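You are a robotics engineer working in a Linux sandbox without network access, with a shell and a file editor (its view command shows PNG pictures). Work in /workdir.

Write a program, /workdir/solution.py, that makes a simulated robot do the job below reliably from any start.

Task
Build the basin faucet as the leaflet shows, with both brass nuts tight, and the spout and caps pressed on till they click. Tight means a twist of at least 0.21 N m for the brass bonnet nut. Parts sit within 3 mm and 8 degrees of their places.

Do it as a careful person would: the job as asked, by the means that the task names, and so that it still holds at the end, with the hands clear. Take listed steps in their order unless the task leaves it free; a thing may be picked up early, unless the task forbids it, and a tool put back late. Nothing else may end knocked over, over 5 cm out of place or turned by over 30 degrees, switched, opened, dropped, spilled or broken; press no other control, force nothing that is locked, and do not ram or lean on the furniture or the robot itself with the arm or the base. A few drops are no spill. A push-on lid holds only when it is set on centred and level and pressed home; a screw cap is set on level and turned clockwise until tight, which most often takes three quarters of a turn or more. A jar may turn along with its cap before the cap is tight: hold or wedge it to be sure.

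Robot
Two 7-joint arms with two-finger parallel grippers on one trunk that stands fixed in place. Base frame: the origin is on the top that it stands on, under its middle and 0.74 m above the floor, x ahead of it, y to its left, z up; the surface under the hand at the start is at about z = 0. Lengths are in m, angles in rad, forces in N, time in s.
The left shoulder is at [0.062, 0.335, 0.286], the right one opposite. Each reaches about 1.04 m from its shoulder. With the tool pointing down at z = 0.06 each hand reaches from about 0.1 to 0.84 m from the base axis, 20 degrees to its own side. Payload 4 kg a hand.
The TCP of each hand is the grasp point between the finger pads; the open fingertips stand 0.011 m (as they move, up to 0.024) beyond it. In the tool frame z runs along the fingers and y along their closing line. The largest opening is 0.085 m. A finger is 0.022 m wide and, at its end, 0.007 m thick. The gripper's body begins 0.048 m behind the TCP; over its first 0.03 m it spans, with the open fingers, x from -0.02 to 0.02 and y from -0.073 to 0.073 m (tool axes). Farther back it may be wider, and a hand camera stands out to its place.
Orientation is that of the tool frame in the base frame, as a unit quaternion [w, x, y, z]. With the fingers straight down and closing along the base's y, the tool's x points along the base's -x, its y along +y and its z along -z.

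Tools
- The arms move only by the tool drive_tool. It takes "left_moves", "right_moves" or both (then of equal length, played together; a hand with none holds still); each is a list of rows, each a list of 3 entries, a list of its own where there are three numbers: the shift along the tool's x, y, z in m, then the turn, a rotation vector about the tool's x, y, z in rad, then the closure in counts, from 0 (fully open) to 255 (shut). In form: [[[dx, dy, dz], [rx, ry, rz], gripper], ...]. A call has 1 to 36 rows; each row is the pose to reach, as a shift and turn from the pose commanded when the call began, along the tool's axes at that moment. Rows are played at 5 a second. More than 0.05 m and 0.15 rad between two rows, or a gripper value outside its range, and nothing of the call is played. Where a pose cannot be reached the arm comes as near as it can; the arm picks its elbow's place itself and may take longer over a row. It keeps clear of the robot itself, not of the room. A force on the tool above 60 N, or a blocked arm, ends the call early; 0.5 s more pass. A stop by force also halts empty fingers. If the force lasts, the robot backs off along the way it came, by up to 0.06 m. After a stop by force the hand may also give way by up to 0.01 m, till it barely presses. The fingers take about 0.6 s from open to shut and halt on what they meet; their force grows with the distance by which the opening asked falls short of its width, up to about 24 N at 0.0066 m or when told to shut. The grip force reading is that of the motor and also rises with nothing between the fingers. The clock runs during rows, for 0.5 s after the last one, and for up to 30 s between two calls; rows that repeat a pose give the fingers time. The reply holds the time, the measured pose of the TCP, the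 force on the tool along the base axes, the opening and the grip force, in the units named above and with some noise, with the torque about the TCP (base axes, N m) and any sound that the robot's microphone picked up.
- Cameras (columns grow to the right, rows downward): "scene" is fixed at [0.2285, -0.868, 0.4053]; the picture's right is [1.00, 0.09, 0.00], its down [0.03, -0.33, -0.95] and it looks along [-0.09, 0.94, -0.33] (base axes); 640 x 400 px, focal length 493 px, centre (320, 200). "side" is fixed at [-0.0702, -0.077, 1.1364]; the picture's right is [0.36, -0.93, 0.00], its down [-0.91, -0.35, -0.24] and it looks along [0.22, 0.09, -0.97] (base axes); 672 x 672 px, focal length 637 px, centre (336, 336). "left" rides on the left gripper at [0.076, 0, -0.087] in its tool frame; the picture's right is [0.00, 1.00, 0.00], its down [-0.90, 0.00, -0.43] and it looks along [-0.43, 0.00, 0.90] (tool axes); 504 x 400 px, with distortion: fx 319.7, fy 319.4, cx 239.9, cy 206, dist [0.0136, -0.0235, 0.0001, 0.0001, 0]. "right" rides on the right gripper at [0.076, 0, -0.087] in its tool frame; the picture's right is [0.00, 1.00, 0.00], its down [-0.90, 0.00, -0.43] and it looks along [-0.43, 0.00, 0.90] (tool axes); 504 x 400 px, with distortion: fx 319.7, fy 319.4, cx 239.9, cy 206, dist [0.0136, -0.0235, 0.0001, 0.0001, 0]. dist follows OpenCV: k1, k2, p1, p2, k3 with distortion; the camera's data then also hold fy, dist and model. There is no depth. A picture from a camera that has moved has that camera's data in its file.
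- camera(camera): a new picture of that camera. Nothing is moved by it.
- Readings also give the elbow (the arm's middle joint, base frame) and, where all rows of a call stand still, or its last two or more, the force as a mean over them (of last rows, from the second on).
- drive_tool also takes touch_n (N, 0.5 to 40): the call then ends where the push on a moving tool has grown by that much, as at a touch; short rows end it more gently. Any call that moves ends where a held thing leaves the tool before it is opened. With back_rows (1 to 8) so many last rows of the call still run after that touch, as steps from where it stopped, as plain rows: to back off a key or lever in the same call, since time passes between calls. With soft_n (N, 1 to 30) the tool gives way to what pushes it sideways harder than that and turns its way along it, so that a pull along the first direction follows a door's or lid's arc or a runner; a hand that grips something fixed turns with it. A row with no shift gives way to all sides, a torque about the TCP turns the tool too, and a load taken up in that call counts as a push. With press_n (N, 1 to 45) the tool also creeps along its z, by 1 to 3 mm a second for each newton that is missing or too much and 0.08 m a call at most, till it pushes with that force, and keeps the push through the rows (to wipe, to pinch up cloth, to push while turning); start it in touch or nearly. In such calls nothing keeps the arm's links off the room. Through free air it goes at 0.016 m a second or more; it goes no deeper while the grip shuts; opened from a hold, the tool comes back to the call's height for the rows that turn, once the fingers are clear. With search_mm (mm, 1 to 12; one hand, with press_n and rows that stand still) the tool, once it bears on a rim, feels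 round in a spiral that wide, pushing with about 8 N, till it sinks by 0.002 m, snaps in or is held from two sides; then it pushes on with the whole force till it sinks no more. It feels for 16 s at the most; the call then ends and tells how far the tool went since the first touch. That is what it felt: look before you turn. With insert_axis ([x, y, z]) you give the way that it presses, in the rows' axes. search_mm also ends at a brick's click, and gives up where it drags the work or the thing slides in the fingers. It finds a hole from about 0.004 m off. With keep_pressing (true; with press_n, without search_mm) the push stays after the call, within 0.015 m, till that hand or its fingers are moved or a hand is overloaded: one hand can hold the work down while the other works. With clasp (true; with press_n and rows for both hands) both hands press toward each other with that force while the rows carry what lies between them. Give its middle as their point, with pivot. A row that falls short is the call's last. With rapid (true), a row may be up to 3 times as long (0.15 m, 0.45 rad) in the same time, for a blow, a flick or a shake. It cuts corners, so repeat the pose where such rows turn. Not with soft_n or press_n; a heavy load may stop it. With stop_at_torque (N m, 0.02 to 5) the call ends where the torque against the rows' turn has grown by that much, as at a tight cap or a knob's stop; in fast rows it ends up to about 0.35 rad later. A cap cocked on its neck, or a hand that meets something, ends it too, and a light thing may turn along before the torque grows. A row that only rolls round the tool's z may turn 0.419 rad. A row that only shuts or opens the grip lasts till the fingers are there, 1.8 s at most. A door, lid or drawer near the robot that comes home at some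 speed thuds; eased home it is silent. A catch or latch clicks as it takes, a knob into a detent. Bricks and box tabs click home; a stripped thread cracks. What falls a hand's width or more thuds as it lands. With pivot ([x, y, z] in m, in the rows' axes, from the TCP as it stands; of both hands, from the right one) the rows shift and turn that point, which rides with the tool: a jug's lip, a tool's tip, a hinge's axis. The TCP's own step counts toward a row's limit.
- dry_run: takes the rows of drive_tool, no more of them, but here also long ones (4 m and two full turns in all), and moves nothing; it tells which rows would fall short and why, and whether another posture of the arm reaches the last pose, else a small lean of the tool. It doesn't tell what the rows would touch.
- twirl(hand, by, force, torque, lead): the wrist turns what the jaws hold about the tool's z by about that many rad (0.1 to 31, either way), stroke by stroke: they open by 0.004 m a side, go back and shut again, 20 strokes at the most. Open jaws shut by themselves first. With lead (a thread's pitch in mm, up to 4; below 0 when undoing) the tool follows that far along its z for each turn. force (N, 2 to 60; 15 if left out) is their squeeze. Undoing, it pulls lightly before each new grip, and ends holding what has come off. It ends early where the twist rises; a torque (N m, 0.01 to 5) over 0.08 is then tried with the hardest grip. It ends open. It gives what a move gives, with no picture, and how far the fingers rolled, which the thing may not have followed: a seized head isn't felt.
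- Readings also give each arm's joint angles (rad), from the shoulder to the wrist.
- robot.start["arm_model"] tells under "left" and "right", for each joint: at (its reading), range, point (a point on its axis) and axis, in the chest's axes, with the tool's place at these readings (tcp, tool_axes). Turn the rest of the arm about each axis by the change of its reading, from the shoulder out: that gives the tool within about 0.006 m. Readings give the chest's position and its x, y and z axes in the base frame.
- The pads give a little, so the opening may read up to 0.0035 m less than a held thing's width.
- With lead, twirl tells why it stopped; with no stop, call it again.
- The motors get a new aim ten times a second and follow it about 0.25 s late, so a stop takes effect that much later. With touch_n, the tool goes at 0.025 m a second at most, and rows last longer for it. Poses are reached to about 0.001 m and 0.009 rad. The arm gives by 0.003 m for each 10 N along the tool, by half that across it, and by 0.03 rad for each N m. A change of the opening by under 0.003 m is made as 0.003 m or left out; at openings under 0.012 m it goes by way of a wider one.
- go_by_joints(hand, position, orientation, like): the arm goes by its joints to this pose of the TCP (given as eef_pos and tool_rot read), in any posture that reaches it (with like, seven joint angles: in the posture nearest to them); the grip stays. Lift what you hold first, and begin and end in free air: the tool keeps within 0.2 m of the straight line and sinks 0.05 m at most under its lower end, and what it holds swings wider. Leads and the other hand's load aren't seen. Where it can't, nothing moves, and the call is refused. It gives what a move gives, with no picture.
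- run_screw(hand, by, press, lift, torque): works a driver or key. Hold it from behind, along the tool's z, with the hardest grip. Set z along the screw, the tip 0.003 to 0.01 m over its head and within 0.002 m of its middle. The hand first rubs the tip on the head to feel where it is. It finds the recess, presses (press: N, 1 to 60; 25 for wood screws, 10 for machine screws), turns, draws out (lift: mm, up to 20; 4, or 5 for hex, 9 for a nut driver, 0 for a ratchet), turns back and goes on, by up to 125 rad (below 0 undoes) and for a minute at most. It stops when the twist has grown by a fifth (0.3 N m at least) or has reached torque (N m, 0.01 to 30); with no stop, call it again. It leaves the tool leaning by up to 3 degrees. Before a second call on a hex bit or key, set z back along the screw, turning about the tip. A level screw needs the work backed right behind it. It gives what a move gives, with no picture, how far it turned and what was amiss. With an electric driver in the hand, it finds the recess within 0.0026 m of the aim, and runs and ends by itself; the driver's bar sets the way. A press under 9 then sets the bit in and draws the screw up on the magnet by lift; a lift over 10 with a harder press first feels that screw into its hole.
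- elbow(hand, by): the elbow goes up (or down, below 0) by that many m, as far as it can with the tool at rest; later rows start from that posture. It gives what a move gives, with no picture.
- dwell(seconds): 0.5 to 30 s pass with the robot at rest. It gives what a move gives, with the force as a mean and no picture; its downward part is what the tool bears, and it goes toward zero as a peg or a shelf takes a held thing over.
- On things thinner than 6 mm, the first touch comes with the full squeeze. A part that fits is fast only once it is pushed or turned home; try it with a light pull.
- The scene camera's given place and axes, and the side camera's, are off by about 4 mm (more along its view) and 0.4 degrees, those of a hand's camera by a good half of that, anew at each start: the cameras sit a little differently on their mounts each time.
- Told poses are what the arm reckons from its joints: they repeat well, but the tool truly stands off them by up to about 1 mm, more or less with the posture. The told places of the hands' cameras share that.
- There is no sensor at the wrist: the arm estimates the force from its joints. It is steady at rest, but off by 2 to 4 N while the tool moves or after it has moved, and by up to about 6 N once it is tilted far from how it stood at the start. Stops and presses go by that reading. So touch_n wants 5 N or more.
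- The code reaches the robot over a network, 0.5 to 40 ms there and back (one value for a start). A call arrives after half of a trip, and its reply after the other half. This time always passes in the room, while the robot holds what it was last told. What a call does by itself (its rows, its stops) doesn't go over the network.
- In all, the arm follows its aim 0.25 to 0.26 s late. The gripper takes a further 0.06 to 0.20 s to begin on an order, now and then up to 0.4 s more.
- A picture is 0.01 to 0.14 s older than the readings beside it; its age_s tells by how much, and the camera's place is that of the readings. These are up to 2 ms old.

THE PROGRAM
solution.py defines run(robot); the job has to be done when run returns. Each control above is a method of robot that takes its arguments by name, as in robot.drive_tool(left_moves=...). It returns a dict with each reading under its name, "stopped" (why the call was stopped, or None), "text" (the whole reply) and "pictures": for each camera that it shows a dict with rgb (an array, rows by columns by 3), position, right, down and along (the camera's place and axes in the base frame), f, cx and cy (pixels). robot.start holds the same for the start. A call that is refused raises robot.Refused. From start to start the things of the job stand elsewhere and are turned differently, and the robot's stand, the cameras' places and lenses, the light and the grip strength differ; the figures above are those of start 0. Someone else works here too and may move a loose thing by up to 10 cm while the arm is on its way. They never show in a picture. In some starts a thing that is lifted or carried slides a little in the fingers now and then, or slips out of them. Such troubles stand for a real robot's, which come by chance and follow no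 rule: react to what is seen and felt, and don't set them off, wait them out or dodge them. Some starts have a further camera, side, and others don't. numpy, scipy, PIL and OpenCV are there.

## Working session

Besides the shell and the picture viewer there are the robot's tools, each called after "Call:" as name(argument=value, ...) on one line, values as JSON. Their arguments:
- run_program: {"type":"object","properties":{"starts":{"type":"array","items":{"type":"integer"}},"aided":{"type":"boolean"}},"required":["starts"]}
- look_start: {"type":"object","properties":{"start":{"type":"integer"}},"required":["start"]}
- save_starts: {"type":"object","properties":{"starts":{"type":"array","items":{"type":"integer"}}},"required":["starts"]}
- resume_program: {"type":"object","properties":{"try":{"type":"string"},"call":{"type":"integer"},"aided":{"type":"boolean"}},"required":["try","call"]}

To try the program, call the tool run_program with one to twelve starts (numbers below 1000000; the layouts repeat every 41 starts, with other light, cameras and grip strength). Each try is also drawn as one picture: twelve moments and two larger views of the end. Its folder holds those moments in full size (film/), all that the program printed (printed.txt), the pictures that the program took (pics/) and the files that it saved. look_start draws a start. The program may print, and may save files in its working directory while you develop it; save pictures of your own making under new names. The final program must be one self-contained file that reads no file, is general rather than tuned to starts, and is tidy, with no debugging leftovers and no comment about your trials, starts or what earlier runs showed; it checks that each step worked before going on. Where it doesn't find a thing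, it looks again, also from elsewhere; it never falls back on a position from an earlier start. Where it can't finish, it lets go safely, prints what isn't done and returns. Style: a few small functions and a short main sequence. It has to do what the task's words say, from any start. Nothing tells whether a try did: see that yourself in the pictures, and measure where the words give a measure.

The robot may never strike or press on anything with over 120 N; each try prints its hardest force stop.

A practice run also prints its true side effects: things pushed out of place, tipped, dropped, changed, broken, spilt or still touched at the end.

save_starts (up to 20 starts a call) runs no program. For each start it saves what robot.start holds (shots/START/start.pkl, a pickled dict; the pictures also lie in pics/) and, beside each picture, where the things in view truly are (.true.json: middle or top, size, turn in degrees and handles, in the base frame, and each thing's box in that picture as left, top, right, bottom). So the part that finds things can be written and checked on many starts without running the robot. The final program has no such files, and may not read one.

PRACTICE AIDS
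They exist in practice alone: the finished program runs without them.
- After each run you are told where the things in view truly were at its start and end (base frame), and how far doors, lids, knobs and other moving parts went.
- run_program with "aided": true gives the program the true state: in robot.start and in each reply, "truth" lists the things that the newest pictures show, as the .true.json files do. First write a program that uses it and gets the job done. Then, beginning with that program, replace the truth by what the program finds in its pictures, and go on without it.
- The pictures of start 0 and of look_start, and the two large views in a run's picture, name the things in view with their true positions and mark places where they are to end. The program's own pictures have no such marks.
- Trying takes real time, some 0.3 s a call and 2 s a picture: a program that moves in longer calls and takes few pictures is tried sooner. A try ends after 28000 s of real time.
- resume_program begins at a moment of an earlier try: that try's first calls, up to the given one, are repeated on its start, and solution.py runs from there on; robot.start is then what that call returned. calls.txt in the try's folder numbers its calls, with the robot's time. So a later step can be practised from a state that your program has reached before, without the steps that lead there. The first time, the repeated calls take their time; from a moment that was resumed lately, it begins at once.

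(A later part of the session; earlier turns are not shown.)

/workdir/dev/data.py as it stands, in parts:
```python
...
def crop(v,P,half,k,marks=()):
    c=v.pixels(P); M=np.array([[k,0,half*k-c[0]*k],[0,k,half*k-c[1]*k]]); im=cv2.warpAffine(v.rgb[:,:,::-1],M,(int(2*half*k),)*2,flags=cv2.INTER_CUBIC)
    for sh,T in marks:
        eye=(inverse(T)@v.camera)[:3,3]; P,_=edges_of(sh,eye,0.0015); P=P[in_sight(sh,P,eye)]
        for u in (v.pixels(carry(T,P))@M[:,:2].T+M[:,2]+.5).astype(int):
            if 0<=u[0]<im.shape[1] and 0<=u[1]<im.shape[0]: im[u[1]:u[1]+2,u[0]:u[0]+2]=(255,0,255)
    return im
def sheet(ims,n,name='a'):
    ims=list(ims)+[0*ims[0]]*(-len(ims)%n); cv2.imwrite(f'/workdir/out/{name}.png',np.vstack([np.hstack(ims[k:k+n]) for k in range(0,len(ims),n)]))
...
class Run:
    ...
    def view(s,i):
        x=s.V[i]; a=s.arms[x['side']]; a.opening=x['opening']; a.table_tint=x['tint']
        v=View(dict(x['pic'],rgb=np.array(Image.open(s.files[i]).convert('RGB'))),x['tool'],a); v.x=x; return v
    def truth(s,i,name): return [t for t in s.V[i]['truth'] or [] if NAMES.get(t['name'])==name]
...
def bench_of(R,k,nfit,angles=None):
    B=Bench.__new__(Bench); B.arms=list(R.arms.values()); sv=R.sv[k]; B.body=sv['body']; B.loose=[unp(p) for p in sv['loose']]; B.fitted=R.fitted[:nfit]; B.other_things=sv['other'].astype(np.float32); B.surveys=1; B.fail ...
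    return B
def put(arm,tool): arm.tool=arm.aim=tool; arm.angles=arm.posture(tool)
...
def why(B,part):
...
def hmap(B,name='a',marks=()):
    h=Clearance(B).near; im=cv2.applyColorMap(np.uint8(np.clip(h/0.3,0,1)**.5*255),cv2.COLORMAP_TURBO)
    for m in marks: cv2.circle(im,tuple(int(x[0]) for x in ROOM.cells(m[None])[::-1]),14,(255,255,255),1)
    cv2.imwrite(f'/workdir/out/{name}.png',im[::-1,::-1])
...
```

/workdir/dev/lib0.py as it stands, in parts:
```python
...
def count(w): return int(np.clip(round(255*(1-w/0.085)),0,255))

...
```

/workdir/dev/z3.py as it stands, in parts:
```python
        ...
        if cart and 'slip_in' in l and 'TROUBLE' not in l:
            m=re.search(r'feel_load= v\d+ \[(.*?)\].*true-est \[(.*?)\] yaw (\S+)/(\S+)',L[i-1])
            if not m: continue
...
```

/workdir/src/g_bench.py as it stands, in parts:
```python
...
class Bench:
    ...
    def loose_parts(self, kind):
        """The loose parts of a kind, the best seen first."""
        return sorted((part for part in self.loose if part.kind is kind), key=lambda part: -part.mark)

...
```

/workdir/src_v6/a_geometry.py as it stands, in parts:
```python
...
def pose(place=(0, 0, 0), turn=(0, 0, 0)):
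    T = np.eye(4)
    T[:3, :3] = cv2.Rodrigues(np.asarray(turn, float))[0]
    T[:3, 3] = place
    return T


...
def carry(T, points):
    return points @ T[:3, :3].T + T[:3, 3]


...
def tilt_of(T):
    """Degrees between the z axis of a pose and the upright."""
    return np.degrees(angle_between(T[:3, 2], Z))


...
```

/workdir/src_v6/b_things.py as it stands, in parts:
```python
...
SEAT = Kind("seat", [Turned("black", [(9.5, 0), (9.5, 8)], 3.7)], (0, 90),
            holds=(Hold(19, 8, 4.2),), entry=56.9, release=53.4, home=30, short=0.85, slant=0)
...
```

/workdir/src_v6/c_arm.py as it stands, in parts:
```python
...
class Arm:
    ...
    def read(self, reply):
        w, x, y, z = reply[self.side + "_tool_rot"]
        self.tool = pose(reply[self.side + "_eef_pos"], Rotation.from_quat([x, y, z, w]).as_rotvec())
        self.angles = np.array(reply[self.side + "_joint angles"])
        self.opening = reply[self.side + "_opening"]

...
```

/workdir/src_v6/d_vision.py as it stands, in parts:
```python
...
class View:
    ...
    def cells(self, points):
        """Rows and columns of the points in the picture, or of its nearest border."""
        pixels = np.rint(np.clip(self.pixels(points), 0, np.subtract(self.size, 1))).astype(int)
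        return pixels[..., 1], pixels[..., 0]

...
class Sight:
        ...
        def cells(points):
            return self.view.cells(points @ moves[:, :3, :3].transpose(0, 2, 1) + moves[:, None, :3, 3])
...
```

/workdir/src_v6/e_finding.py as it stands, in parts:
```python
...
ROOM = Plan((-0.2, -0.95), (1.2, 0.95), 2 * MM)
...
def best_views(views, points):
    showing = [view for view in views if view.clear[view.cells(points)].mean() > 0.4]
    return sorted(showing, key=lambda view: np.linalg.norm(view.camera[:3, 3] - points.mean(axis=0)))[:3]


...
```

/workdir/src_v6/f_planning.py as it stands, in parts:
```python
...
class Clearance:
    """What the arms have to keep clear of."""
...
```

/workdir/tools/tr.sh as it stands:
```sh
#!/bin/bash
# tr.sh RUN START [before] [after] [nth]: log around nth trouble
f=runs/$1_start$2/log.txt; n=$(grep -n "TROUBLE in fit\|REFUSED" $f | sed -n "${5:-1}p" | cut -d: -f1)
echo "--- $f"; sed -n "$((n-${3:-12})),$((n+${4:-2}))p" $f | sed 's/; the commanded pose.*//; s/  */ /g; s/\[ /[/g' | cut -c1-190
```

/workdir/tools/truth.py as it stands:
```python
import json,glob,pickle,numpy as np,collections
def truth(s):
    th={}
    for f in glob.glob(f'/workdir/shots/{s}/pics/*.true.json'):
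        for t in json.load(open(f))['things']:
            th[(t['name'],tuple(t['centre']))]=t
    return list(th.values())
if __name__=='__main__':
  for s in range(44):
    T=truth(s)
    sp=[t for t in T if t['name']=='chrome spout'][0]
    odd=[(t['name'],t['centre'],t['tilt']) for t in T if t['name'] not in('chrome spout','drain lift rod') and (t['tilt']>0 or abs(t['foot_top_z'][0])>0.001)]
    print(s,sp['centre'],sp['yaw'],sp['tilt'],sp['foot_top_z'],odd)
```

```bash
cd /workdir; for s in 143 144 147; do echo == $s; awk '/=========== 15/{p=1} p' runs/026_start$s/log.txt | awk '/regrip/{p=1} p' | sed 's/  */ /g' | cut -c1-170 | sed -n '6,26p'; done; cat > dev/x6.py <<'E'
from data import *
for s in range(137,148):
    R=Run(f'026_start{s}'); tube=carry(R.body,np.array([-.04,0,0])); tube=np.round(tube/.005)*.005+R.body[:3,0]*.0008
    out=[]
    for i,x in enumerate(R.V):
        if 'regrip' in x['stack'] and x['truth'] and x['step']==16:
            t=R.truth(i,'rod')
            if t:
                k=(('G' if 'feel_load' in x['stack'] else 'r'),tuple(((t[0]['centre']-tube)*1e3).round().astype(int).tolist()),t[0]['tilt'])
                if not out or out[-1]!=k: out.append(k)
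                y=x['tool'][:2,1]; tcp=(x['tool'][:2,3]-tube[:2])*1e3
    if out: print(s,' '.join('%s%s/%s'%k for k in out).replace(', ',','),'closing',y.round(2),'tcp',tcp.round(1))
E
cd dev; python x6.py
```

```text
== 143
 947 1726.7 . drive l 14 [0. 0. 0.] -> [344.8 259.7 240.8] F [-2.1 0. -0.1] o 35.6 
 949 1727.7 as_seen= v166 v167 [ 0.43 -0.09 -0.09] 0.02 cpu 0.3
 949 1727.7 grasp 
 950 1729.1 . drive l 2 [ 0.44 -0.06 55.09] -> [344.9 259.8 186. ] F [0.7 0.3 1. ] o 35.6 
 951 1731.2 . drive l 8 [-0. -0. 35.] {'touch_n': 8} -> [345. 259.7 150.9] F [-0.2 -1.3 1.6] o 35.6 
 952 1732.4 . drive l 1 [ 0. -0. 0.] -> [345. 259.7 151. ] F [-0.1 -1.3 1.7] o 13.6 
 953 1733.3 . drive l 2 [ 0. -0. 0.] -> [345. 259.7 151. ] F [-0.2 -1.3 1.8] o 13.6 
 955 1734.3 feel_load= v168 [ -0.41 0.5 120.28] [ 0.2 -0.25] true-est [-3.84 1.63 -1.22] yaw -120.0/60 tilt 4/0 cpu 0.3
 956 1735.9 . drive l 4 [ 0. -0. 0.] -> [345. 259.7 151. ] F [-0.2 -1.3 1.8] o 13.6 
 956 1735.9 stand_up 
 957 1737.0 . drive l 1 [ 0. -0. 0.] -> [345. 259.7 151. ] F [-0.2 -1.2 1.5] o 34.9 
 958 1738.0 . drive l 2 [ 0. -0. 0.] -> [345. 259.7 151. ] F [-0.1 -1. 1.6] o 34.9 
 959 1738.7 . drive l 1 [-0. 0. -4.5] -> [344.7 259.8 156.1] F [ 0.9 1.1 -0.7] o 34.9 
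 960 1742.0 . drive l 14 [0. 0. 0.] -> [344.7 259.5 156. ] F [-1. 0. 0.2] o 34.9 
 961 1743.7 . drive l 1 [0. 0. 0.] -> [344.6 259.6 155.9] F [-1.2 0.3 0.4] o 13.6 
 962 1744.6 . drive l 2 [0. 0. 0.] -> [344.6 259.6 155.9] F [-1. 0.3 0.3] o 13.6 
 962 1744.6 let_go 
 963 1745.7 . drive l 1 [0. 0. 0.] -> [344.6 259.6 155.9] F [-0.9 0.4 0.2] o 32.8 
 964 1746.6 . drive l 2 [0. 0. 0.] -> [344.6 259.6 155.9] F [-0.8 0. 0.4] o 32.8 
 965 1748.0 . drive l 4 [ -0. 0. -30.] -> [344.6 259.5 186.1] F [-1.3 0.2 -1.5] o 32.8 
 966 1749.1 . drive l 3 [ 0. 0. -60.] -> [344.7 259.7 246.1] F [ 0.1 -0.4 -2. ] o 32.8 
== 144
1287 2159.5 . drive l 14 [ 0. -0. 0.] -> [344.7 59.3 241.3] F [ 1.1 -0.5 0.4] o 35.6 
1289 2160.5 as_seen= v234 v235 [ 0.23 0.06 -0.03] 0.01 cpu 0.2
1289 2160.5 grasp 
1290 2161.7 . drive l 2 [ 0.28 -0.19 55.03] -> [344.9 60.2 186.6] F [ 1.8 -2.1 1.4] o 35.6 
1291 2163.8 . drive l 8 [ 0. 0. 35.] {'touch_n': 8} -> [344.7 60. 151.1] F [ 2.6 -1.4 3. ] o 35.6 
1292 2164.9 . drive l 1 [0. 0. 0.] -> [344.7 60. 151.1] F [ 2.6 -1.5 3.1] o 13.6 
1293 2165.8 . drive l 2 [0. 0. 0.] -> [344.7 60. 151.1] F [ 2.7 -1.4 3.1] o 13.6 
1295 2166.8 feel_load= v236 [ -0.28 -0.1 121.13] [0.02 0.05] true-est [-2.44 0.08 0.53] yaw -75.0/105 tilt 3/0 cpu 0.2
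1296 2168.2 . drive l 4 [0. 0. 0.] -> [344.7 60. 151.1] F [ 2.6 -1.4 3. ] o 13.6 
1296 2168.2 stand_up 
1297 2169.4 . drive l 1 [0. 0. 0.] -> [344.7 60. 151.1] F [ 2.6 -1.4 3. ] o 35.6 
1298 2170.3 . drive l 2 [0. 0. 0.] -> [344.7 60. 151.1] F [ 2.6 -1.4 3.1] o 35.6 
1299 2171.0 . drive l 1 [-0. 0. -4.5] -> [344.4 60.2 156.1] F [ 2.2 -1.1 0.9] o 35.6 
1300 2174.3 . drive l 14 [0. 0. 0.] -> [344.9 59.9 155. ] F [ 2.3 -2.7 0.3] o 35.6 
1301 2175.4 . drive l 1 [ 0. -0. 0.] -> [344.5 59.6 156.4] F [ 1.4 -2.2 0.1] o 13.6 
1302 2176.3 . drive l 2 [ 0. -0. 0.] -> [344.5 59.6 156.4] F [ 1.4 -2.3 0.1] o 13.6 
1302 2176.3 let_go 
1303 2177.4 . drive l 1 [ 0. -0. 0.] -> [344.4 59.7 156.1] F [ 2. -2.1 0.5] o 32.3 
1304 2178.3 . drive l 2 [ 0. -0. 0.] -> [344.5 59.7 156.1] F [ 1.9 -2.3 0.5] o 32.3 
1305 2179.6 . drive l 4 [ 0. 0. -30.] -> [344.4 59.7 186.2] F [ 1.6 -0.6 1. ] o 32.3 
1306 2180.7 . drive l 3 [ 0. 0. -60.] -> [344.2 60.4 246.1] F [ 0.8 -1.6 0.5] o 32.3 
== 147
 893 1580.4 . drive l 14 [-0. 0. 0.] -> [344.6 60. 241. ] F [ 0.1 2.3 -0.4] o 35.5 
 895 1581.4 as_seen= v162 v163 [-0.36 0.11 -0.73] -0.06 cpu 0.4
 895 1581.4 grasp 
 896 1582.8 . drive l 2 [-0.27 -0.02 55.73] -> [343.8 60.4 185.5] F [0.2 0.2 0.8] o 35.5 
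 897 1585.0 . drive l 8 [ 0. 0. 35.] {'touch_n': 8} -> [344.2 60. 150.7] F [-0.3 1. -1.5] o 35.5 
 898 1586.1 . drive l 1 [0. 0. 0.] -> [344.2 60. 150.9] F [-0.3 1. -1.2] o 13.7 
 899 1587.0 . drive l 2 [0. 0. 0.] -> [344.2 60. 150.9] F [-0.3 1. -1.2] o 13.7 
 901 1588.1 feel_load= v164 [ -0.65 0.72 123.35] [ 0.34 -0.38] true-est [1.06 0.27 2.95] yaw 150.0/-29 tilt 1/0 cpu 0.2
 902 1589.7 . drive l 4 [0. 0. 0.] -> [344.2 60. 150.9] F [-0.2 1. -1.2] o 13.7 
 902 1589.7 stand_up 
 903 1590.6 . drive l 1 [0. 0. 0.] -> [344.2 60. 150.8] F [-0.3 1. -1.5] o 34.8 
 904 1591.5 . drive l 2 [0. 0. 0.] -> [344.2 60. 150.9] F [-0.3 1.1 -1.5] o 34.8 
 905 1592.3 . drive l 1 [-0. -0. -4.5] -> [344.1 59.9 154.9] F [ 0.5 0.5 -1.8] o 34.8 
 906 1595.6 . drive l 14 [0. 0. 0.] -> [343.6 60.1 155.7] F [-0.8 0.3 0.2] o 34.8 
 907 1596.6 . drive l 1 [-0. -0. 0.] -> [344. 60. 155.2] F [-0.7 0.3 0.2] o 13.7 
 908 1597.5 . drive l 2 [-0. -0. 0.] -> [344. 60. 155.2] F [-0.7 0.3 0.3] o 13.7 
 908 1597.5 let_go 
 909 1598.6 . drive l 1 [-0. -0. 0.] -> [344. 60. 155.2] F [-0.7 0.3 0.3] o 32.9 
 910 1599.6 . drive l 2 [-0. -0. 0.] -> [344. 60. 155.2] F [-0.8 0.4 0.3] o 32.9 
 911 1600.9 . drive l 4 [ 0. 0. -30.] -> [344. 59.9 185.5] F [-0.4 0.3 -1. ] o 32.9 
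 912 1601.8 . drive l 2 [ 0. 0. -60.] -> [344.5 60. 245.7] F [ 0. 0.7 -2.1] o 32.9 
137 r(-2,-2,87)/4 G(0,-2,87)/3 closing [ 1. -0.] tcp [-0.6  0.4]
139 r(2,1,87)/3 G(2,0,87)/2 closing [ 0. -1.] tcp [0.1 0.3]
140 r(-3,-1,86)/4 G(-3,-1,86)/4 closing [ 0.26 -0.97] tcp [ 0.6 -0.3]
141 r(-2,-2,87)/4 G(-2,0,87)/3 closing [ 0. -1.] tcp [-0.3 -0.1]
142 r(-2,-3,86)/4 G(0,-3,87)/4 closing [-1.  0.] tcp [-0.2 -0.1]
143 r(-3,0,86)/4 G(-3,1,86)/4 closing [-0.26 -0.97] tcp [ 0.8 -0.3]
144 r(-2,0,87)/3 G(-2,0,87)/3 closing [ 0. -1.] tcp [0.5 0. ]
145 r(-3,0,87)/4 G(-3,0,87)/4 closing [-0. -1.] tcp [ 0.2 -0. ]
146 r(0,0,87)/0 G(0,0,87)/0 closing [-0. -1.] tcp [ 0.1 -0.2]
147 r(2,1,87)/2 G(1,0,87)/1 closing [-0.26 -0.97] tcp [-0.  0.]
```

```bash
cd /workdir; tools/tr.sh 026 136 14 12 1; cd dev; cat > z4.py <<'E'
from data import *
R=Run('026_start136'); B=bench_of(R,1,1)
for a in B.arms: put(a,a.rest)
p=B.loose_parts(SEAT); print([(q.pose[:3,3],q.pose[:3,2],q.mark) for q in p]); p=p[0]
why(B,p); hmap(B,marks=[p.pose[:3,3]])
E
timeout 200 python z4.py
```

```text
--- runs/026_start136/log.txt
 138 249.3 sighted seat [670.56 -34.55 0.14] tilt 0 mark 0.80
 138 249.3 review= v28 v29 [670.56 -34.55 0.14] true-est [0.44 0.55 -0.14] yaw -6.0/0 tilt 0/0 cpu 0.1
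 138 249.3 grasp 
 139 250.4 . drive r 2 [-0.32 -0.32 54.86] -> [670.9 -34.6 62.6] F [-0.1 0.8 1.3] o 29.5 
 140 252.6 . drive r 8 [0. 0. 35.] {'touch_n': 8} -> [670.5 -34.8 27.9] F [-0.1 0.8 3.1] o 29.5 
 141 253.5 . drive r 1 [0. 0. 0.] -> [670.5 -34.7 28. ] F [-0.1 1.1 2.9] o 17.6 
 142 254.4 . drive r 2 [0. 0. 0.] -> [670.5 -34.8 28.1] F [-0.3 1.1 3. ] o 17.6 
 144 255.4 feel_load= v30 [0.18 -0.01 27.96] [-0.13 0.1 ] true-est [-0.62 0.8 0.86] yaw -6.0/0 tilt 3/0 cpu 0.1
 145 256.9 . drive r 4 [0. 0. -40.] -> [670. -34.7 67.9] F [-0.9 1.2 0.5] o 17.6 
 145 256.9 set_on 
 145 256.9 line_up 
 146 258.4 . go_by r -> [595. 15.2 93.5] F [-0.7 2.6 2.2] o 14.0 miss 171.6 dq 0.47 STOP: stopped (right hand): the held thing left the tool
 146 258.4 TROUBLE in line_up the fingers don't hold the seat
 146 258.4 TROUBLE in set_on the fingers don't hold the seat
 146 258.4 TROUBLE in fit the fingers don't hold the seat
 146 258.4 free_hands 
 146 258.4 let_go 
 147 259.4 . drive r 1 [0. -0. 0.] -> [598.1 10.9 93.3] F [0.9 0.5 1.3] o 28.0 
 148 260.3 . drive r 2 [-0. 0. 0.] -> [598.1 10.9 93.1] F [1. 0.6 1.5] o 28.0 
 149 261.6 . drive r 4 [-0. 0. -30.] -> [598.1 11. 123.1] F [0.7 1.2 0.2] o 28.0 
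 150 262.7 . drive r 3 [-0. 0. -60.] -> [598. 10.7 183.1] F [0.6 0.4 0. ] o 28.0 
 150 262.7 survey 
 151 266.0 . go_by r -> [496.5 -262.7 924.8] F [-3.3 -4.4 0.9] o 28.0 miss 1.0 dq 0.08
 152 269.1 . go_by l -> [343.7 286.3 387.1] F [1.5 -0.1 -1.6] o 28.0 miss 0.9 dq 0.00
 153 270.4 . drive l 1 [0. 0. 0.] -> [344.4 285.4 387.1] F [1.6 0.6 -2. ] o 84.4 
 154 271.3 . drive l 2 [0. 0. 0.] -> [344.4 285.5 387.2] F [1.5 0.7 -2.1] o 84.4 
 157 274.4 . go_by l -> [452.1 297.2 368.7] F [1.1 0.5 -1.3] o 84.4 miss 0.3 dq 0.03
[(array([ 0.637, -0.175,  0.009]), array([-0.759,  0.651,  0.   ]), np.float64(0.4214560033260611))]
l 19 -48 {'fingers': 2}
l 19 -40 {'fingers': 2}
l 19 -32 {'fingers': 2}
l 19 -24 {'fingers': 2}
l 19 -16 {'fingers': 2}
l 19 -8 {'fingers': 2}
l 19 0 {'fingers': 2}
l 19 8 {'fingers': 2}
l 19 16 {'fingers': 2}
l 19 24 {'fingers': 2}
l 19 32 {'fingers': 2}
l 19 40 {'fingers': 2}
l 19 48 {'fingers': 2}
r 19 -48 {'fingers': 2}
r 19 -40 {'fingers': 2}
r 19 -32 {'fingers': 2}
r 19 -24 {'fingers': 2}
r 19 -16 {'fingers': 2}
r 19 -8 {'fingers': 2}
r 19 0 {'fingers': 2}
r 19 8 {'fingers': 2}
r 19 16 {'fingers': 2}
r 19 24 {'fingers': 2}
r 19 32 {'fingers': 2}
r 19 40 {'fingers': 2}
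r 19 48 {'fingers': 2}
```

```bash
cd /workdir; f=runs/026_start138/log.txt; awk '/=========== 10/{p=1} p' $f | sed 's/; the commanded pose.*//; s/  */ /g; s/\[ /[/g' | cut -c1-170 | grep -v "drive . [12] \[-\?0\. -\?0\. -\?0\.\] ->" | head -75
```

```text
 605 1142.1 fit =========== 10 spout (0, 0)
 605 1142.1 make_room_for_spout 
 605 1142.1 choose_way= spout [491.63 -571.79 15.72] tilt 90 right slant 90 goal [460. 0. 330.] THEN left slant 0 goal [304.57 -240.33 46.73] cpu 0.9
 605 1142.1 take 
 605 1142.1 choose_way= spout [491.63 -571.79 15.72] tilt 90 right slant 90 goal [460. 0. 330.] THEN left slant 0 goal [304.57 -240.33 46.73] cpu 1.0
 606 1147.2 . go_by l -> [584.2 -74.8 541. ] F [-1.2 -2.2 -0.3] o 53.2 miss 0.7 dq 0.01
 607 1150.1 . go_by l -> [496.5 262.7 923.7] F [-1.9 -2.1 1.3] o 53.2 miss 0.9 dq 0.01
 608 1152.6 . go_by r -> [676.2 -414.7 504.1] F [-1.1 -1.3 -0.9] o 20.1 miss 0.4 dq 0.01
 609 1155.1 . go_by r -> [495.2 -538.3 119.3] F [0.4 0.7 -0.8] o 20.1 miss 0.8 dq 0.01
 612 1160.5 . drive r 14 [0. 0. 0.] -> [495.6 -537.9 119.5] F [-0.1 -0.1 -1.3] o 40.7 
 615 1164.9 . drive r 14 [0. 0. 0.] -> [495.7 -538.4 119.6] F [1. 0.6 -0.6] o 40.7 
 617 1165.9 sighted spout [492.46 -573.84 13.59] tilt 90 mark 0.56
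 617 1165.9 review= v108 v109 [492.46 -573.84 13.59] true-est [-0.28 3.78 0.94] yaw 175.0/175 tilt 90/90 cpu 0.5
 617 1165.9 grasp 
 618 1167.4 . drive r 2 [1.53 1.66 57.49] -> [494. -539.3 62.1] F [0.9 1.2 -0.6] o 40.7 
 619 1169.3 . drive r 7 [-0. 0. 35.] {'touch_n': 8} -> [494.5 -540.1 26.6] F [0.7 0.4 0.1] o 40.7 
 623 1172.9 feel_load= v110 [33.7 -0. 13.47] [-57.29 0. ] true-est [0.15 3.98 0.95] yaw 175.0/175 tilt 90/90 cpu 0.3
 624 1174.7 . drive r 5 [0.39 -1.19 -39.98] -> [495.8 -540.3 67.2] F [0. 0.2 -3.1] o 29.6 
 624 1174.7 hand_over 
 625 1178.2 . go_by r -> [459.7 14.8 363.3] F [3.2 1.9 -1.7] o 29.6 miss 0.5 dq 0.02
 627 1179.2 feel_load= v111 [33.7 -0. 13.47] [-57.29 0. ] true-est [-4.09 2.87 3.59] yaw -90.0/180 tilt 45/45 cpu 0.4
 628 1182.6 . go_by l -> [460.3 118.5 447.8] F [-0.4 1.7 1.2] o 53.2 miss 0.5 dq 0.02
 632 1185.4 grasp 
 633 1186.9 . drive l 2 [1.61 -0.26 55.02] -> [461.7 79.7 408.8] F [0.2 2. 1.5] o 40.3 
 634 1188.8 . drive l 7 [-0. -0. 35.] {'touch_n': 8} -> [460.2 54.3 384.2] F [-0.1 0.4 0.7] o 40.3 
 638 1191.9 feel_load= v113 [-0.41 -0.02 77.7 ] [0.12 0.02] true-est [-2.91 1.65 1.97] yaw -90.0/178 tilt 45/46 cpu 0.2
 638 1191.9 let_go 
 641 1195.2 . drive r 3 [0. 0. -30.] -> [459.9 -7.1 384.9] F [1.6 3. 0.9] o 39.5 
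 642 1196.2 . drive r 2 [0. 0. -60.] -> [459.9 -49.6 427.2] F [2.1 1.3 0.6] o 39.5 
 643 1201.4 . go_by r -> [496.7 -262.7 923.7] F [-0.8 -1.4 -3.5] o 39.5 miss 0.4 dq 0.01
 643 1201.4 set_on 
 643 1201.4 line_up 
 644 1206.8 . go_by l -> [305. -239.8 191. ] F [0.7 -0.9 -0.4] o 30.0 miss 0.8 dq 0.02
 645 1210.2 . drive l 14 [0. 0. 0.] -> [305.3 -240.3 191.2] F [1.1 -0.7 0. ] o 30.0 
 648 1214.6 . drive l 14 [0. 0. 0.] -> [304.7 -240.1 190.8] F [0.9 -1.4 -0.8] o 30.0 
 650 1215.6 as_seen= v114 v115 [0.62 0.43 0.68] 0.10 cpu 0.3
 651 1217.2 . drive l 4 [0.54 -0.47 37.32] -> [305.5 -239.9 153.1] F [0.7 -0.6 -0.5] o 30.0 
 653 1218.2 feel_load= v116 [-0.41 -0.02 77.7 ] [0.12 0.02] true-est [38.67 0.08 -36.81] yaw -90.0/-180 tilt 68/0 cpu 0.3
 653 1218.2 slip_in 
 654 1219.4 . drive l 2 [-0.01 -0. 5.5 ] -> [305.3 -239.8 147.8] F [0.4 -0.1 -0.8] o 30.0 
 655 1220.7 . drive l 8 [-0.05 -0.01 22.5 ] {'touch_n': 6} -> [306.3 -240.2 146.5] F [1.2 -0.3 -0.6] o 30.0 STOP: stopped in row 4 (left hand): the force on the tool chan
 656 1226.3 . drive l 1 [0. 0. 0.] {'search_mm': 3, 'press_n': 9} -> [306.3 -238. 117. ] F [-0.3 -0.2 -0.2] o 30.0 STOP: stopped in row 1 (left hand): it sank and bears a
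 657 1227.4 . drive l 3 [-0.24 0.03 -8.06] {'touch_n': 6} -> [306.4 -237.6 125.1] F [0. 0.1 -1. ] o 30.0 
 657 1227.4 let_go 
 660 1231.3 . drive l 4 [-0. -0. -30.] -> [307.1 -238. 153.8] F [1.1 -1.1 -0.7] o 39.1 
 661 1232.2 . drive l 2 [0. -0. -60.] -> [309.3 -237.4 214.7] F [-0.2 -1.8 -0.8] o 39.1 
 661 1232.2 check 
 663 1233.2 shows= v117 False true-est [32.42 1.23 -42.01] yaw -90.0/180 tilt 54/0 cpu 0.1
 664 1236.5 . go_by l -> [304.7 -240.1 187.8] F [0.5 -0.4 -2.5] o 39.1 miss 0.3 dq 0.02
 668 1239.9 shows= v118 False true-est [32.42 1.23 -42.01] yaw -90.0/180 tilt 54/0 cpu 0.1
 669 1254.3 . go_by l -> [304.8 -240.3 187.5] F [0.6 -1.3 0.2] o 85.1 miss 0.6 dq 0.07
 671 1255.3 shows= v119 False true-est [32.42 1.23 -42.01] yaw -90.0/180 tilt 54/0 cpu 0.1
 672 1260.8 . go_by l -> [304.4 -240.5 187.8] F [0.1 0. -0.5] o 85.1 miss 0.3 dq 0.01
 674 1261.8 shows= v120 False true-est [32.42 1.23 -42.01] yaw -90.0/180 tilt 54/0 cpu 0.1
 675 1267.2 . go_by l -> [304.5 -240.7 188. ] F [-0.3 -0.4 0.4] o 85.1 miss 0.4 dq 0.01
 677 1268.2 shows= v121 False true-est [32.42 1.23 -42.01] yaw -90.0/180 tilt 54/0 cpu 0.1
 677 1268.2 TROUBLE in check the spout isn't in its place
 677 1268.2 TROUBLE in fit the spout isn't in its place
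 677 1268.2 free_hands 
 677 1268.2 survey 
 678 1271.7 . go_by l -> [292.4 295.2 408.3] F [-0.1 -2. -1. ] o 85.1 miss 0.9 dq 0.01
 683 1276.2 . go_by l -> [403. 303.7 392.3] F [-1.4 -2.3 -1.1] o 85.1 miss 0.4 dq 0.09
 686 1279.7 . go_by l -> [552.1 218. 375.9] F [-0.1 -0.3 0.1] o 85.1 miss 0.7 dq 0.00
 689 1283.2 . go_by l -> [568.3 30.4 376.5] F [-0.4 -0.8 1.3] o 85.1 miss 0.5 dq 0.01
 692 1287.5 . go_by l -> [459.9 161.7 387.1] F [0.1 -0.8 -0.5] o 85.1 miss 0.6 dq 0.05
 697 1292.5 . go_by l -> [299. 84.3 391.8] F [0.2 -1.1 -0.3] o 45.2 miss 0.8 dq 0.10
 702 1296.9 . go_by l -> [279.8 181.4 392.9] F [2.1 -1.6 -0.7] o 85.1 miss 0.3 dq 0.04
 707 1303.7 . go_by l -> [498.1 263.2 924.6] F [-2.6 -0.5 1.9] o 20.1 miss 1.2 dq 0.01
 708 1307.0 . go_by r -> [291.4 -294.7 405.1] F [-0.1 -0.4 -1.4] o 39.5 miss 0.5 dq 0.03
 713 1312.0 . go_by r -> [402.5 -304.4 389.5] F [-1.3 -1. -3.5] o 84.7 miss 0.5 dq 0.10
 716 1315.5 . go_by r -> [553.5 -216.9 373.4] F [-1. -1.9 -2.5] o 84.7 miss 0.7 dq 0.01
 719 1318.9 . go_by r -> [570.1 -29.2 374.2] F [-0.4 -1.9 -1.3] o 84.7 miss 0.4 dq 0.02
 722 1323.3 . go_by r -> [459.3 -160.5 385.3] F [-0.2 0.2 -1. ] o 84.7 miss 0.7 dq 0.06
 727 1328.2 . go_by r -> [298.1 -83.5 389.7] F [1.4 -0.6 0.2] o 44.8 miss 0.9 dq 0.13
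 732 1332.7 . go_by r -> [278.9 -181.4 390. ] F [0.1 1.3 -1.8] o 84.7 miss 0.9 dq 0.01
```

```bash
cd /workdir/dev; cat > z5.py <<'E'
from data import *
R=Run('026_start138')
for i in range(110,118): print(i,R.V[i]['stack'][-2:],[(t['centre'],t['tilt']) for t in R.truth(i,'spout')], R.V[i]['opening'])
sheet([cv2.resize(R.view(i).rgb[:,:,::-1],None,fx=.9,fy=.9) for i in (113,114,115,116,117,119)],3)
for s in list(range(137,148)):
    R=Run(f'026_start{s}'); g=[c[2]['left_grasp_force']+0*0 if 'left_moves' in c[1] else c[2]['right_grasp_force'] for c in R.D['calls'] if c[0]=='drive_tool' and isinstance(c[2],dict)]
    print(s,max(g),[ (x['stack'][-2],R.truth(i,'spout')[0]['tilt']) for i,x in enumerate(R.V) if x['load'] and x['load'][0]=='spout' and x['stack'][-1]=='feel_load' and R.truth(i,'spout')])
E
python z5.py
```

```text
110 ['grasp', 'feel_load'] [([0.447, -0.524, 0.013], 90)] 0.0296
111 ['hand_over', 'feel_load'] [([0.407, 0.033, 0.363], 45)] 0.0296
112 ['fit', 'hand_over'] [([0.407, 0.033, 0.363], 45)] 0.0403
113 ['grasp', 'feel_load'] [([0.407, 0.033, 0.363], 45)] 0.03
114 ['set_on', 'line_up'] [([0.305, -0.23, 0.119], 68)] 0.03
115 ['set_on', 'line_up'] [([0.294, -0.24, 0.119], 68)] 0.03
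116 ['line_up', 'feel_load'] [([0.295, -0.24, 0.081], 68)] 0.03
117 ['fit', 'check'] [([0.288, -0.239, 0.048], 54)] 0.0391
137 29.7 [('grasp', 90), ('hand_over', 47), ('grasp', 47), ('line_up', 1), ('grasp', 5)]
138 23.3 [('grasp', 90), ('hand_over', 45), ('grasp', 45), ('line_up', 68)]
139 25.2 [('grasp', 90), ('hand_over', 49), ('grasp', 49), ('line_up', 1), ('grasp', 5)]
140 32.3 [('grasp', 90), ('hand_over', 48), ('grasp', 49), ('line_up', 1), ('grasp', 5)]
141 44.5 [('grasp', 90), ('hand_over', 49), ('grasp', 49), ('line_up', 1), ('grasp', 5)]
142 28.4 [('grasp', 103), ('hand_over', 49), ('grasp', 49), ('put_away', 66), ('set_down', 122), ('grasp', 90), ('hand_over', 49), ('grasp', 49), ('line_up', 1), ('grasp', 5)]
143 27.5 [('grasp', 90), ('hand_over', 48), ('grasp', 49), ('line_up', 3), ('grasp', 5)]
144 32.5 [('grasp', 90), ('hand_over', 53), ('grasp', 53), ('line_up', 3), ('grasp', 4)]
145 38.4 [('grasp', 90), ('hand_over', 50), ('grasp', 50), ('line_up', 1), ('grasp', 5)]
146 40.4 [('grasp', 90), ('hand_over', 49), ('grasp', 49), ('line_up', 1), ('grasp', 5)]
147 26.2 [('grasp', 99), ('hand_over', 44), ('grasp', 45), ('line_up', 5), ('grasp', 5)]
```

View /workdir/out/a.png

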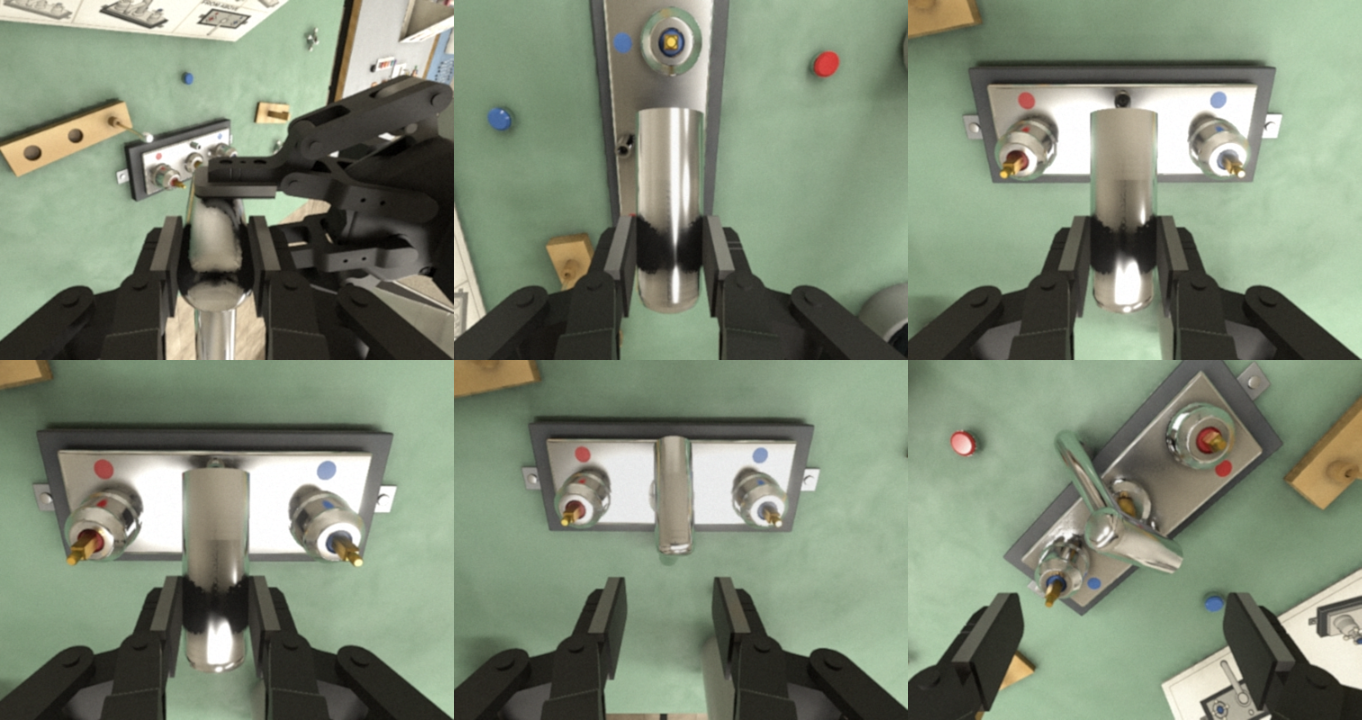

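```bash
cd /workdir/dev; cat > z5.py <<'E'
from data import *
for name in sorted(os.path.basename(d) for d in glob.glob('/workdir/runs/02[236]_start*')):
    try: R=Run(name)
    except Exception as e: continue
    out=[]; calls=[c for c in R.D['calls'] if isinstance(c[2],dict)]
    for i,x in enumerate(R.V):
        if x['load'] and x['load'][0]=='spout' and 'line_up' in x['stack'] and R.truth(i,'spout'):
            c=calls[x['call']-2][2]; F=c.get(x['side']+'_grasp_force'); Fz=c.get(x['side']+'_force'); Tq=c.get(x['side']+'_torque')
            out.append('%s/%.0f'%(R.truth(i,'spout')[0]['tilt'],180-tilt_of(x['tool'])))
    slips=open(R.dir+'/log.txt').read().count("TROUBLE in fit the fingers")
    if out: print(name,' '.join(out),'grip',F,'F',Fz,'Tq',Tq,'slips',slips)
E
python z5.py; cd ..; tools/tr.sh 026 142 14 14 3 | grep -v "drive . [12] \[-\?0\. -\?0\. -\?0\.\] ->"
```

```text
022_start112 1/0 5/0 5/0 grip 31.9 F [0.6, 1.9, -0.4] Tq [-0.37, 0.11, -0.03] slips 0
022_start113 1/0 1/0 1/0 grip 45.2 F [0.4, -1.3, 0.0] Tq [0.0, -0.01, 0.02] slips 4
022_start116 0/0 1/0 1/0 grip 39.1 F [-0.4, -2.5, -1.2] Tq [0.39, -0.12, 0.0] slips 0
022_start117 1/1 1/1 1/1 grip 25.2 F [0.6, -0.3, 0.9] Tq [0.08, 0.27, 0.16] slips 0
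022_start119 1/0 1/0 1/0 grip 22.8 F [0.7, 0.7, 1.3] Tq [0.01, 0.16, 0.19] slips 0
022_start120 1/2 2/3 2/3 grip 28.7 F [1.5, -1.7, 0.2] Tq [0.24, 0.32, -0.15] slips 0
022_start121 0/0 1/0 1/0 grip 39.7 F [-1.5, 0.6, 0.7] Tq [-0.12, -0.21, 0.05] slips 0
022_start123 1/0 1/0 1/0 grip 39.7 F [0.9, 0.7, 2.4] Tq [-0.28, 0.08, 0.06] slips 0
023_start124 2/1 2/0 1/1 grip 24.3 F [0.1, -1.3, 1.2] Tq [0.2, -0.17, -0.09] slips 1
023_start125 5/0 5/0 5/0 grip 29.1 F [0.8, -0.9, 0.2] Tq [0.23, 0.01, 0.12] slips 4
023_start126 1/0 1/0 1/0 grip 24.5 F [0.2, 0.5, 1.6] Tq [-0.17, 0.09, 0.12] slips 5
023_start127 0/0 0/0 0/0 grip 42.0 F [-0.8, -2.3, 1.9] Tq [0.21, -0.13, 0.14] slips 1
023_start128 0/0 1/0 1/0 grip 34.6 F [0.5, -0.1, 3.3] Tq [-0.1, 0.15, 0.2] slips 2
023_start129 4/4 2/4 2/4 grip 30.2 F [0.7, -1.7, 1.2] Tq [0.3, -0.05, -0.1] slips 0
023_start130 1/1 1/1 1/1 grip 22.3 F [1.9, 1.2, -0.2] Tq [-0.33, 0.03, 0.06] slips 0
023_start131 0/0 1/0 1/0 grip 36.3 F [0.6, 0.8, -0.2] Tq [-0.09, 0.18, 0.05] slips 0
023_start133 2/1 1/1 1/1 grip 41.7 F [-0.1, -0.7, -1.1] Tq [0.08, 0.06, 0.04] slips 2
023_start134 2/3 3/3 3/3 grip 31.3 F [1.5, 1.0, 0.7] Tq [0.22, 0.09, -0.07] slips 0
023_start135 5/3 8/3 8/3 grip 24.5 F [0.4, -0.1, -2.3] Tq [-0.11, -0.01, 0.09] slips 1
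026_start137 0/0 1/0 1/0 grip 22.8 F [-0.6, -1.0, -2.0] Tq [0.23, -0.05, 0.09] slips 0
026_start138 68/0 68/0 68/0 grip 22.6 F [0.9, -0.5, -0.4] Tq [0.25, -0.02, 0.29] slips 2
026_start139 0/0 0/0 1/0 grip 24.2 F [0.7, 1.5, -0.5] Tq [-0.17, 0.24, 0.2] slips 0
026_start140 1/0 1/0 1/0 grip 27.7 F [1.8, -0.2, -0.6] Tq [0.13, 0.11, -0.06] slips 0
026_start141 1/0 1/0 1/0 grip 43.2 F [-2.6, 1.4, -1.0] Tq [-0.31, -0.28, -0.14] slips 0
026_start142 76/0 76/0 1/0 1/0 1/0 grip 27.2 F [0.3, 1.7, -2.5] Tq [-0.25, 0.01, 0.12] slips 3
026_start143 5/5 3/4 3/4 grip 26.7 F [2.6, 1.2, 0.3] Tq [-0.15, 0.31, -0.05] slips 0
026_start144 7/3 3/3 3/3 grip 31.2 F [1.7, -1.6, 1.2] Tq [0.16, 0.22, 0.38] slips 4
026_start145 1/0 1/0 1/0 grip 37.0 F [-0.6, 0.6, 2.7] Tq [-0.07, -0.2, 0.18] slips 0
026_start146 2/1 1/0 1/0 grip 34.8 F [0.6, 2.0, 0.4] Tq [-0.52, 0.05, 0.14] slips 1
026_start147 5/5 5/5 5/5 grip 25.6 F [-1.4, 1.3, 0.2] Tq [-0.15, -0.08, 0.04] slips 0
--- runs/026_start142/log.txt
 848 1582.0 . drive r 3 [0. -0. -30.] -> [462.8 -6.8 383.4] F [0.3 -0.8 -2.2] o 39.2 
 849 1583.1 . drive r 3 [0. 0. -60.] -> [466.9 -54.2 419.8] F [-0.5 0. -1.6] o 39.2 
 850 1588.9 . go_by r -> [497.8 -262.7 924.3] F [1. -1.8 -3.4] o 39.2 miss 0.7 dq 0.01
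 850 1588.9 set_on 
 850 1588.9 line_up 
 851 1594.2 . go_by l -> [305.8 -139.7 191.2] F [-1.1 4.3 -2.4] o 30.0 miss 0.9 dq 0.00
 852 1597.5 . drive l 14 [-0. 0. 0.] -> [305.2 -139.8 190. ] F [-1.4 1.7 -2.7] o 30.0 
 855 1602.0 . drive l 14 [0. 0. 0.] -> [305.7 -140.5 191.1] F [0. 2.3 -1.6] o 30.0 
 857 1603.0 as_seen= v156 v157 [-0.06 0.16 -0.16] 0.00 cpu 0.2
 858 1604.6 . drive l 4 [0.17 -0.01 38.16] -> [310. -139.6 161.6] F [4.8 4.1 9.6] o 30.0 
 859 1605.7 . drive l 2 [-4.59 0.27 9.34] -> [301.6 -140.1 143.7] F [1.4 3. -4.4] o 30.0 
 859 1605.7 TROUBLE in line_up the left hand stopped short
 859 1605.7 TROUBLE in set_on the left hand stopped short
 859 1605.7 TROUBLE in fit the left hand stopped short
 859 1605.7 free_hands 
 859 1605.7 put_away 
 860 1606.8 . drive l 3 [-0.11 -0.11 -10.8 ] -> [301.3 -140.3 154. ] F [-0.1 0.6 -3.9] o 30.0 
 862 1607.9 feel_load= v158 [-0.28 0.2 76.5 ] [-0.3 -0.2] true-est [40.84 -1.99 -33.34] yaw -89.0/180 tilt 66/0 cpu 0.3
 862 1607.9 set_down 
 863 1610.7 . drive l 1 [-0.3 -0.3 -30. ] -> [300.7 -139.5 184.4] F [-0.5 3.2 -1.9] o 30.0 
 864 1615.0 . go_by l -> [435.9 -2.6 256.8] F [-0.2 2. -4.6] o 29.6 miss 0.5 dq 0.02
 865 1616.3 . drive l 4 [-99.48 0. 67.1 ] -> [435.4 -2. 136. ] F [-0.6 1.8 -1.5] o 29.6 
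 867 1617.3 feel_load= v159 [-0.28 0.2 76.5 ] [-0.3 -0.2] true-est [48.44 19.45 14.78] yaw -65.0/-150 tilt 122/56 cpu 0.2
 868 1618.7 . drive l 3 [-12.44 0. 8.39] {'touch_n': 8} -> [436. -1.7 121.7] F [0.5 1.6 -0.1] o 29.6 
 869 1620.6 . drive l 6 [-8.7 0. 5.87] {'touch_n': 5} -> [436.1 -2.1 111.6] F [0.2 1.1 -0.4] o 29.6 
 869 1620.6 let_go 
```

```bash
cd /workdir/dev; cat > z4.py <<'E'
from data import *
R=Run('026_start136'); B=bench_of(R,1,1)
p=B.loose_parts(SEAT)[0]; P=p.pose[:3,3]
idx=[i for i,x in enumerate(R.V) if 'survey' in x['stack'] and x['step']==1][:14]
vs=best_views([R.view(i) for i in idx],P[None])
ims=[crop(v,P,50,4,[(SEAT.shape,p.pose)]) for v in vs]
h=Clearance(B,p).near; c=[int(x[0]) for x in ROOM.cells(P[None])]; w=h[c[0]-50:c[0]+50,c[1]-50:c[1]+50]
im=cv2.applyColorMap(np.uint8(np.clip(w/0.15,0,1)*255),cv2.COLORMAP_TURBO)[::-1,::-1]; im=cv2.resize(im,(400,400),interpolation=cv2.INTER_NEAREST); cv2.circle(im,(200,200),18,(255,255,255),1)
sheet(ims+[im],4); print((w[38:63:2,38:63:2]*1e3).round().astype(int)[::-1,::-1])
E
timeout 200 python z4.py
```

```text
[[ 0  0  0  0  0  0  0  0  0  0  0  0  0]
 [ 0  0  0  0  0  0  0  0  0  0  0  0  0]
 [ 0  0  0  0  0  0  0  0  0  0  0  0  0]
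 [ 0  0  0  0  0  0  0  0  0  0  0  0  0]
 [ 0  0  0  0  0  0  0  0  0  0  0  0  0]
 [ 0  0  0  0  0  0  0  0  0  0  0  0  0]
 [ 0  0  0  0  0  0  0  0  0  0  0  0  0]
 [ 0  0  0  0  0  0  0  0  0  0  0  0  0]
 [ 0  0  0  0  0  0  0  0  0  0 12 12 24]
 [ 0  0  0  0 12  0  0  0  0  0 12 12 24]
 [ 0  0  0 12 12 24  0  0  0 12 12 24 24]
 [ 0  0  0 12 12 24 24 36 36 48 48 48 60]
 [ 0  0  0 12 12 24 24 36 36 48 48 48 60]]
```

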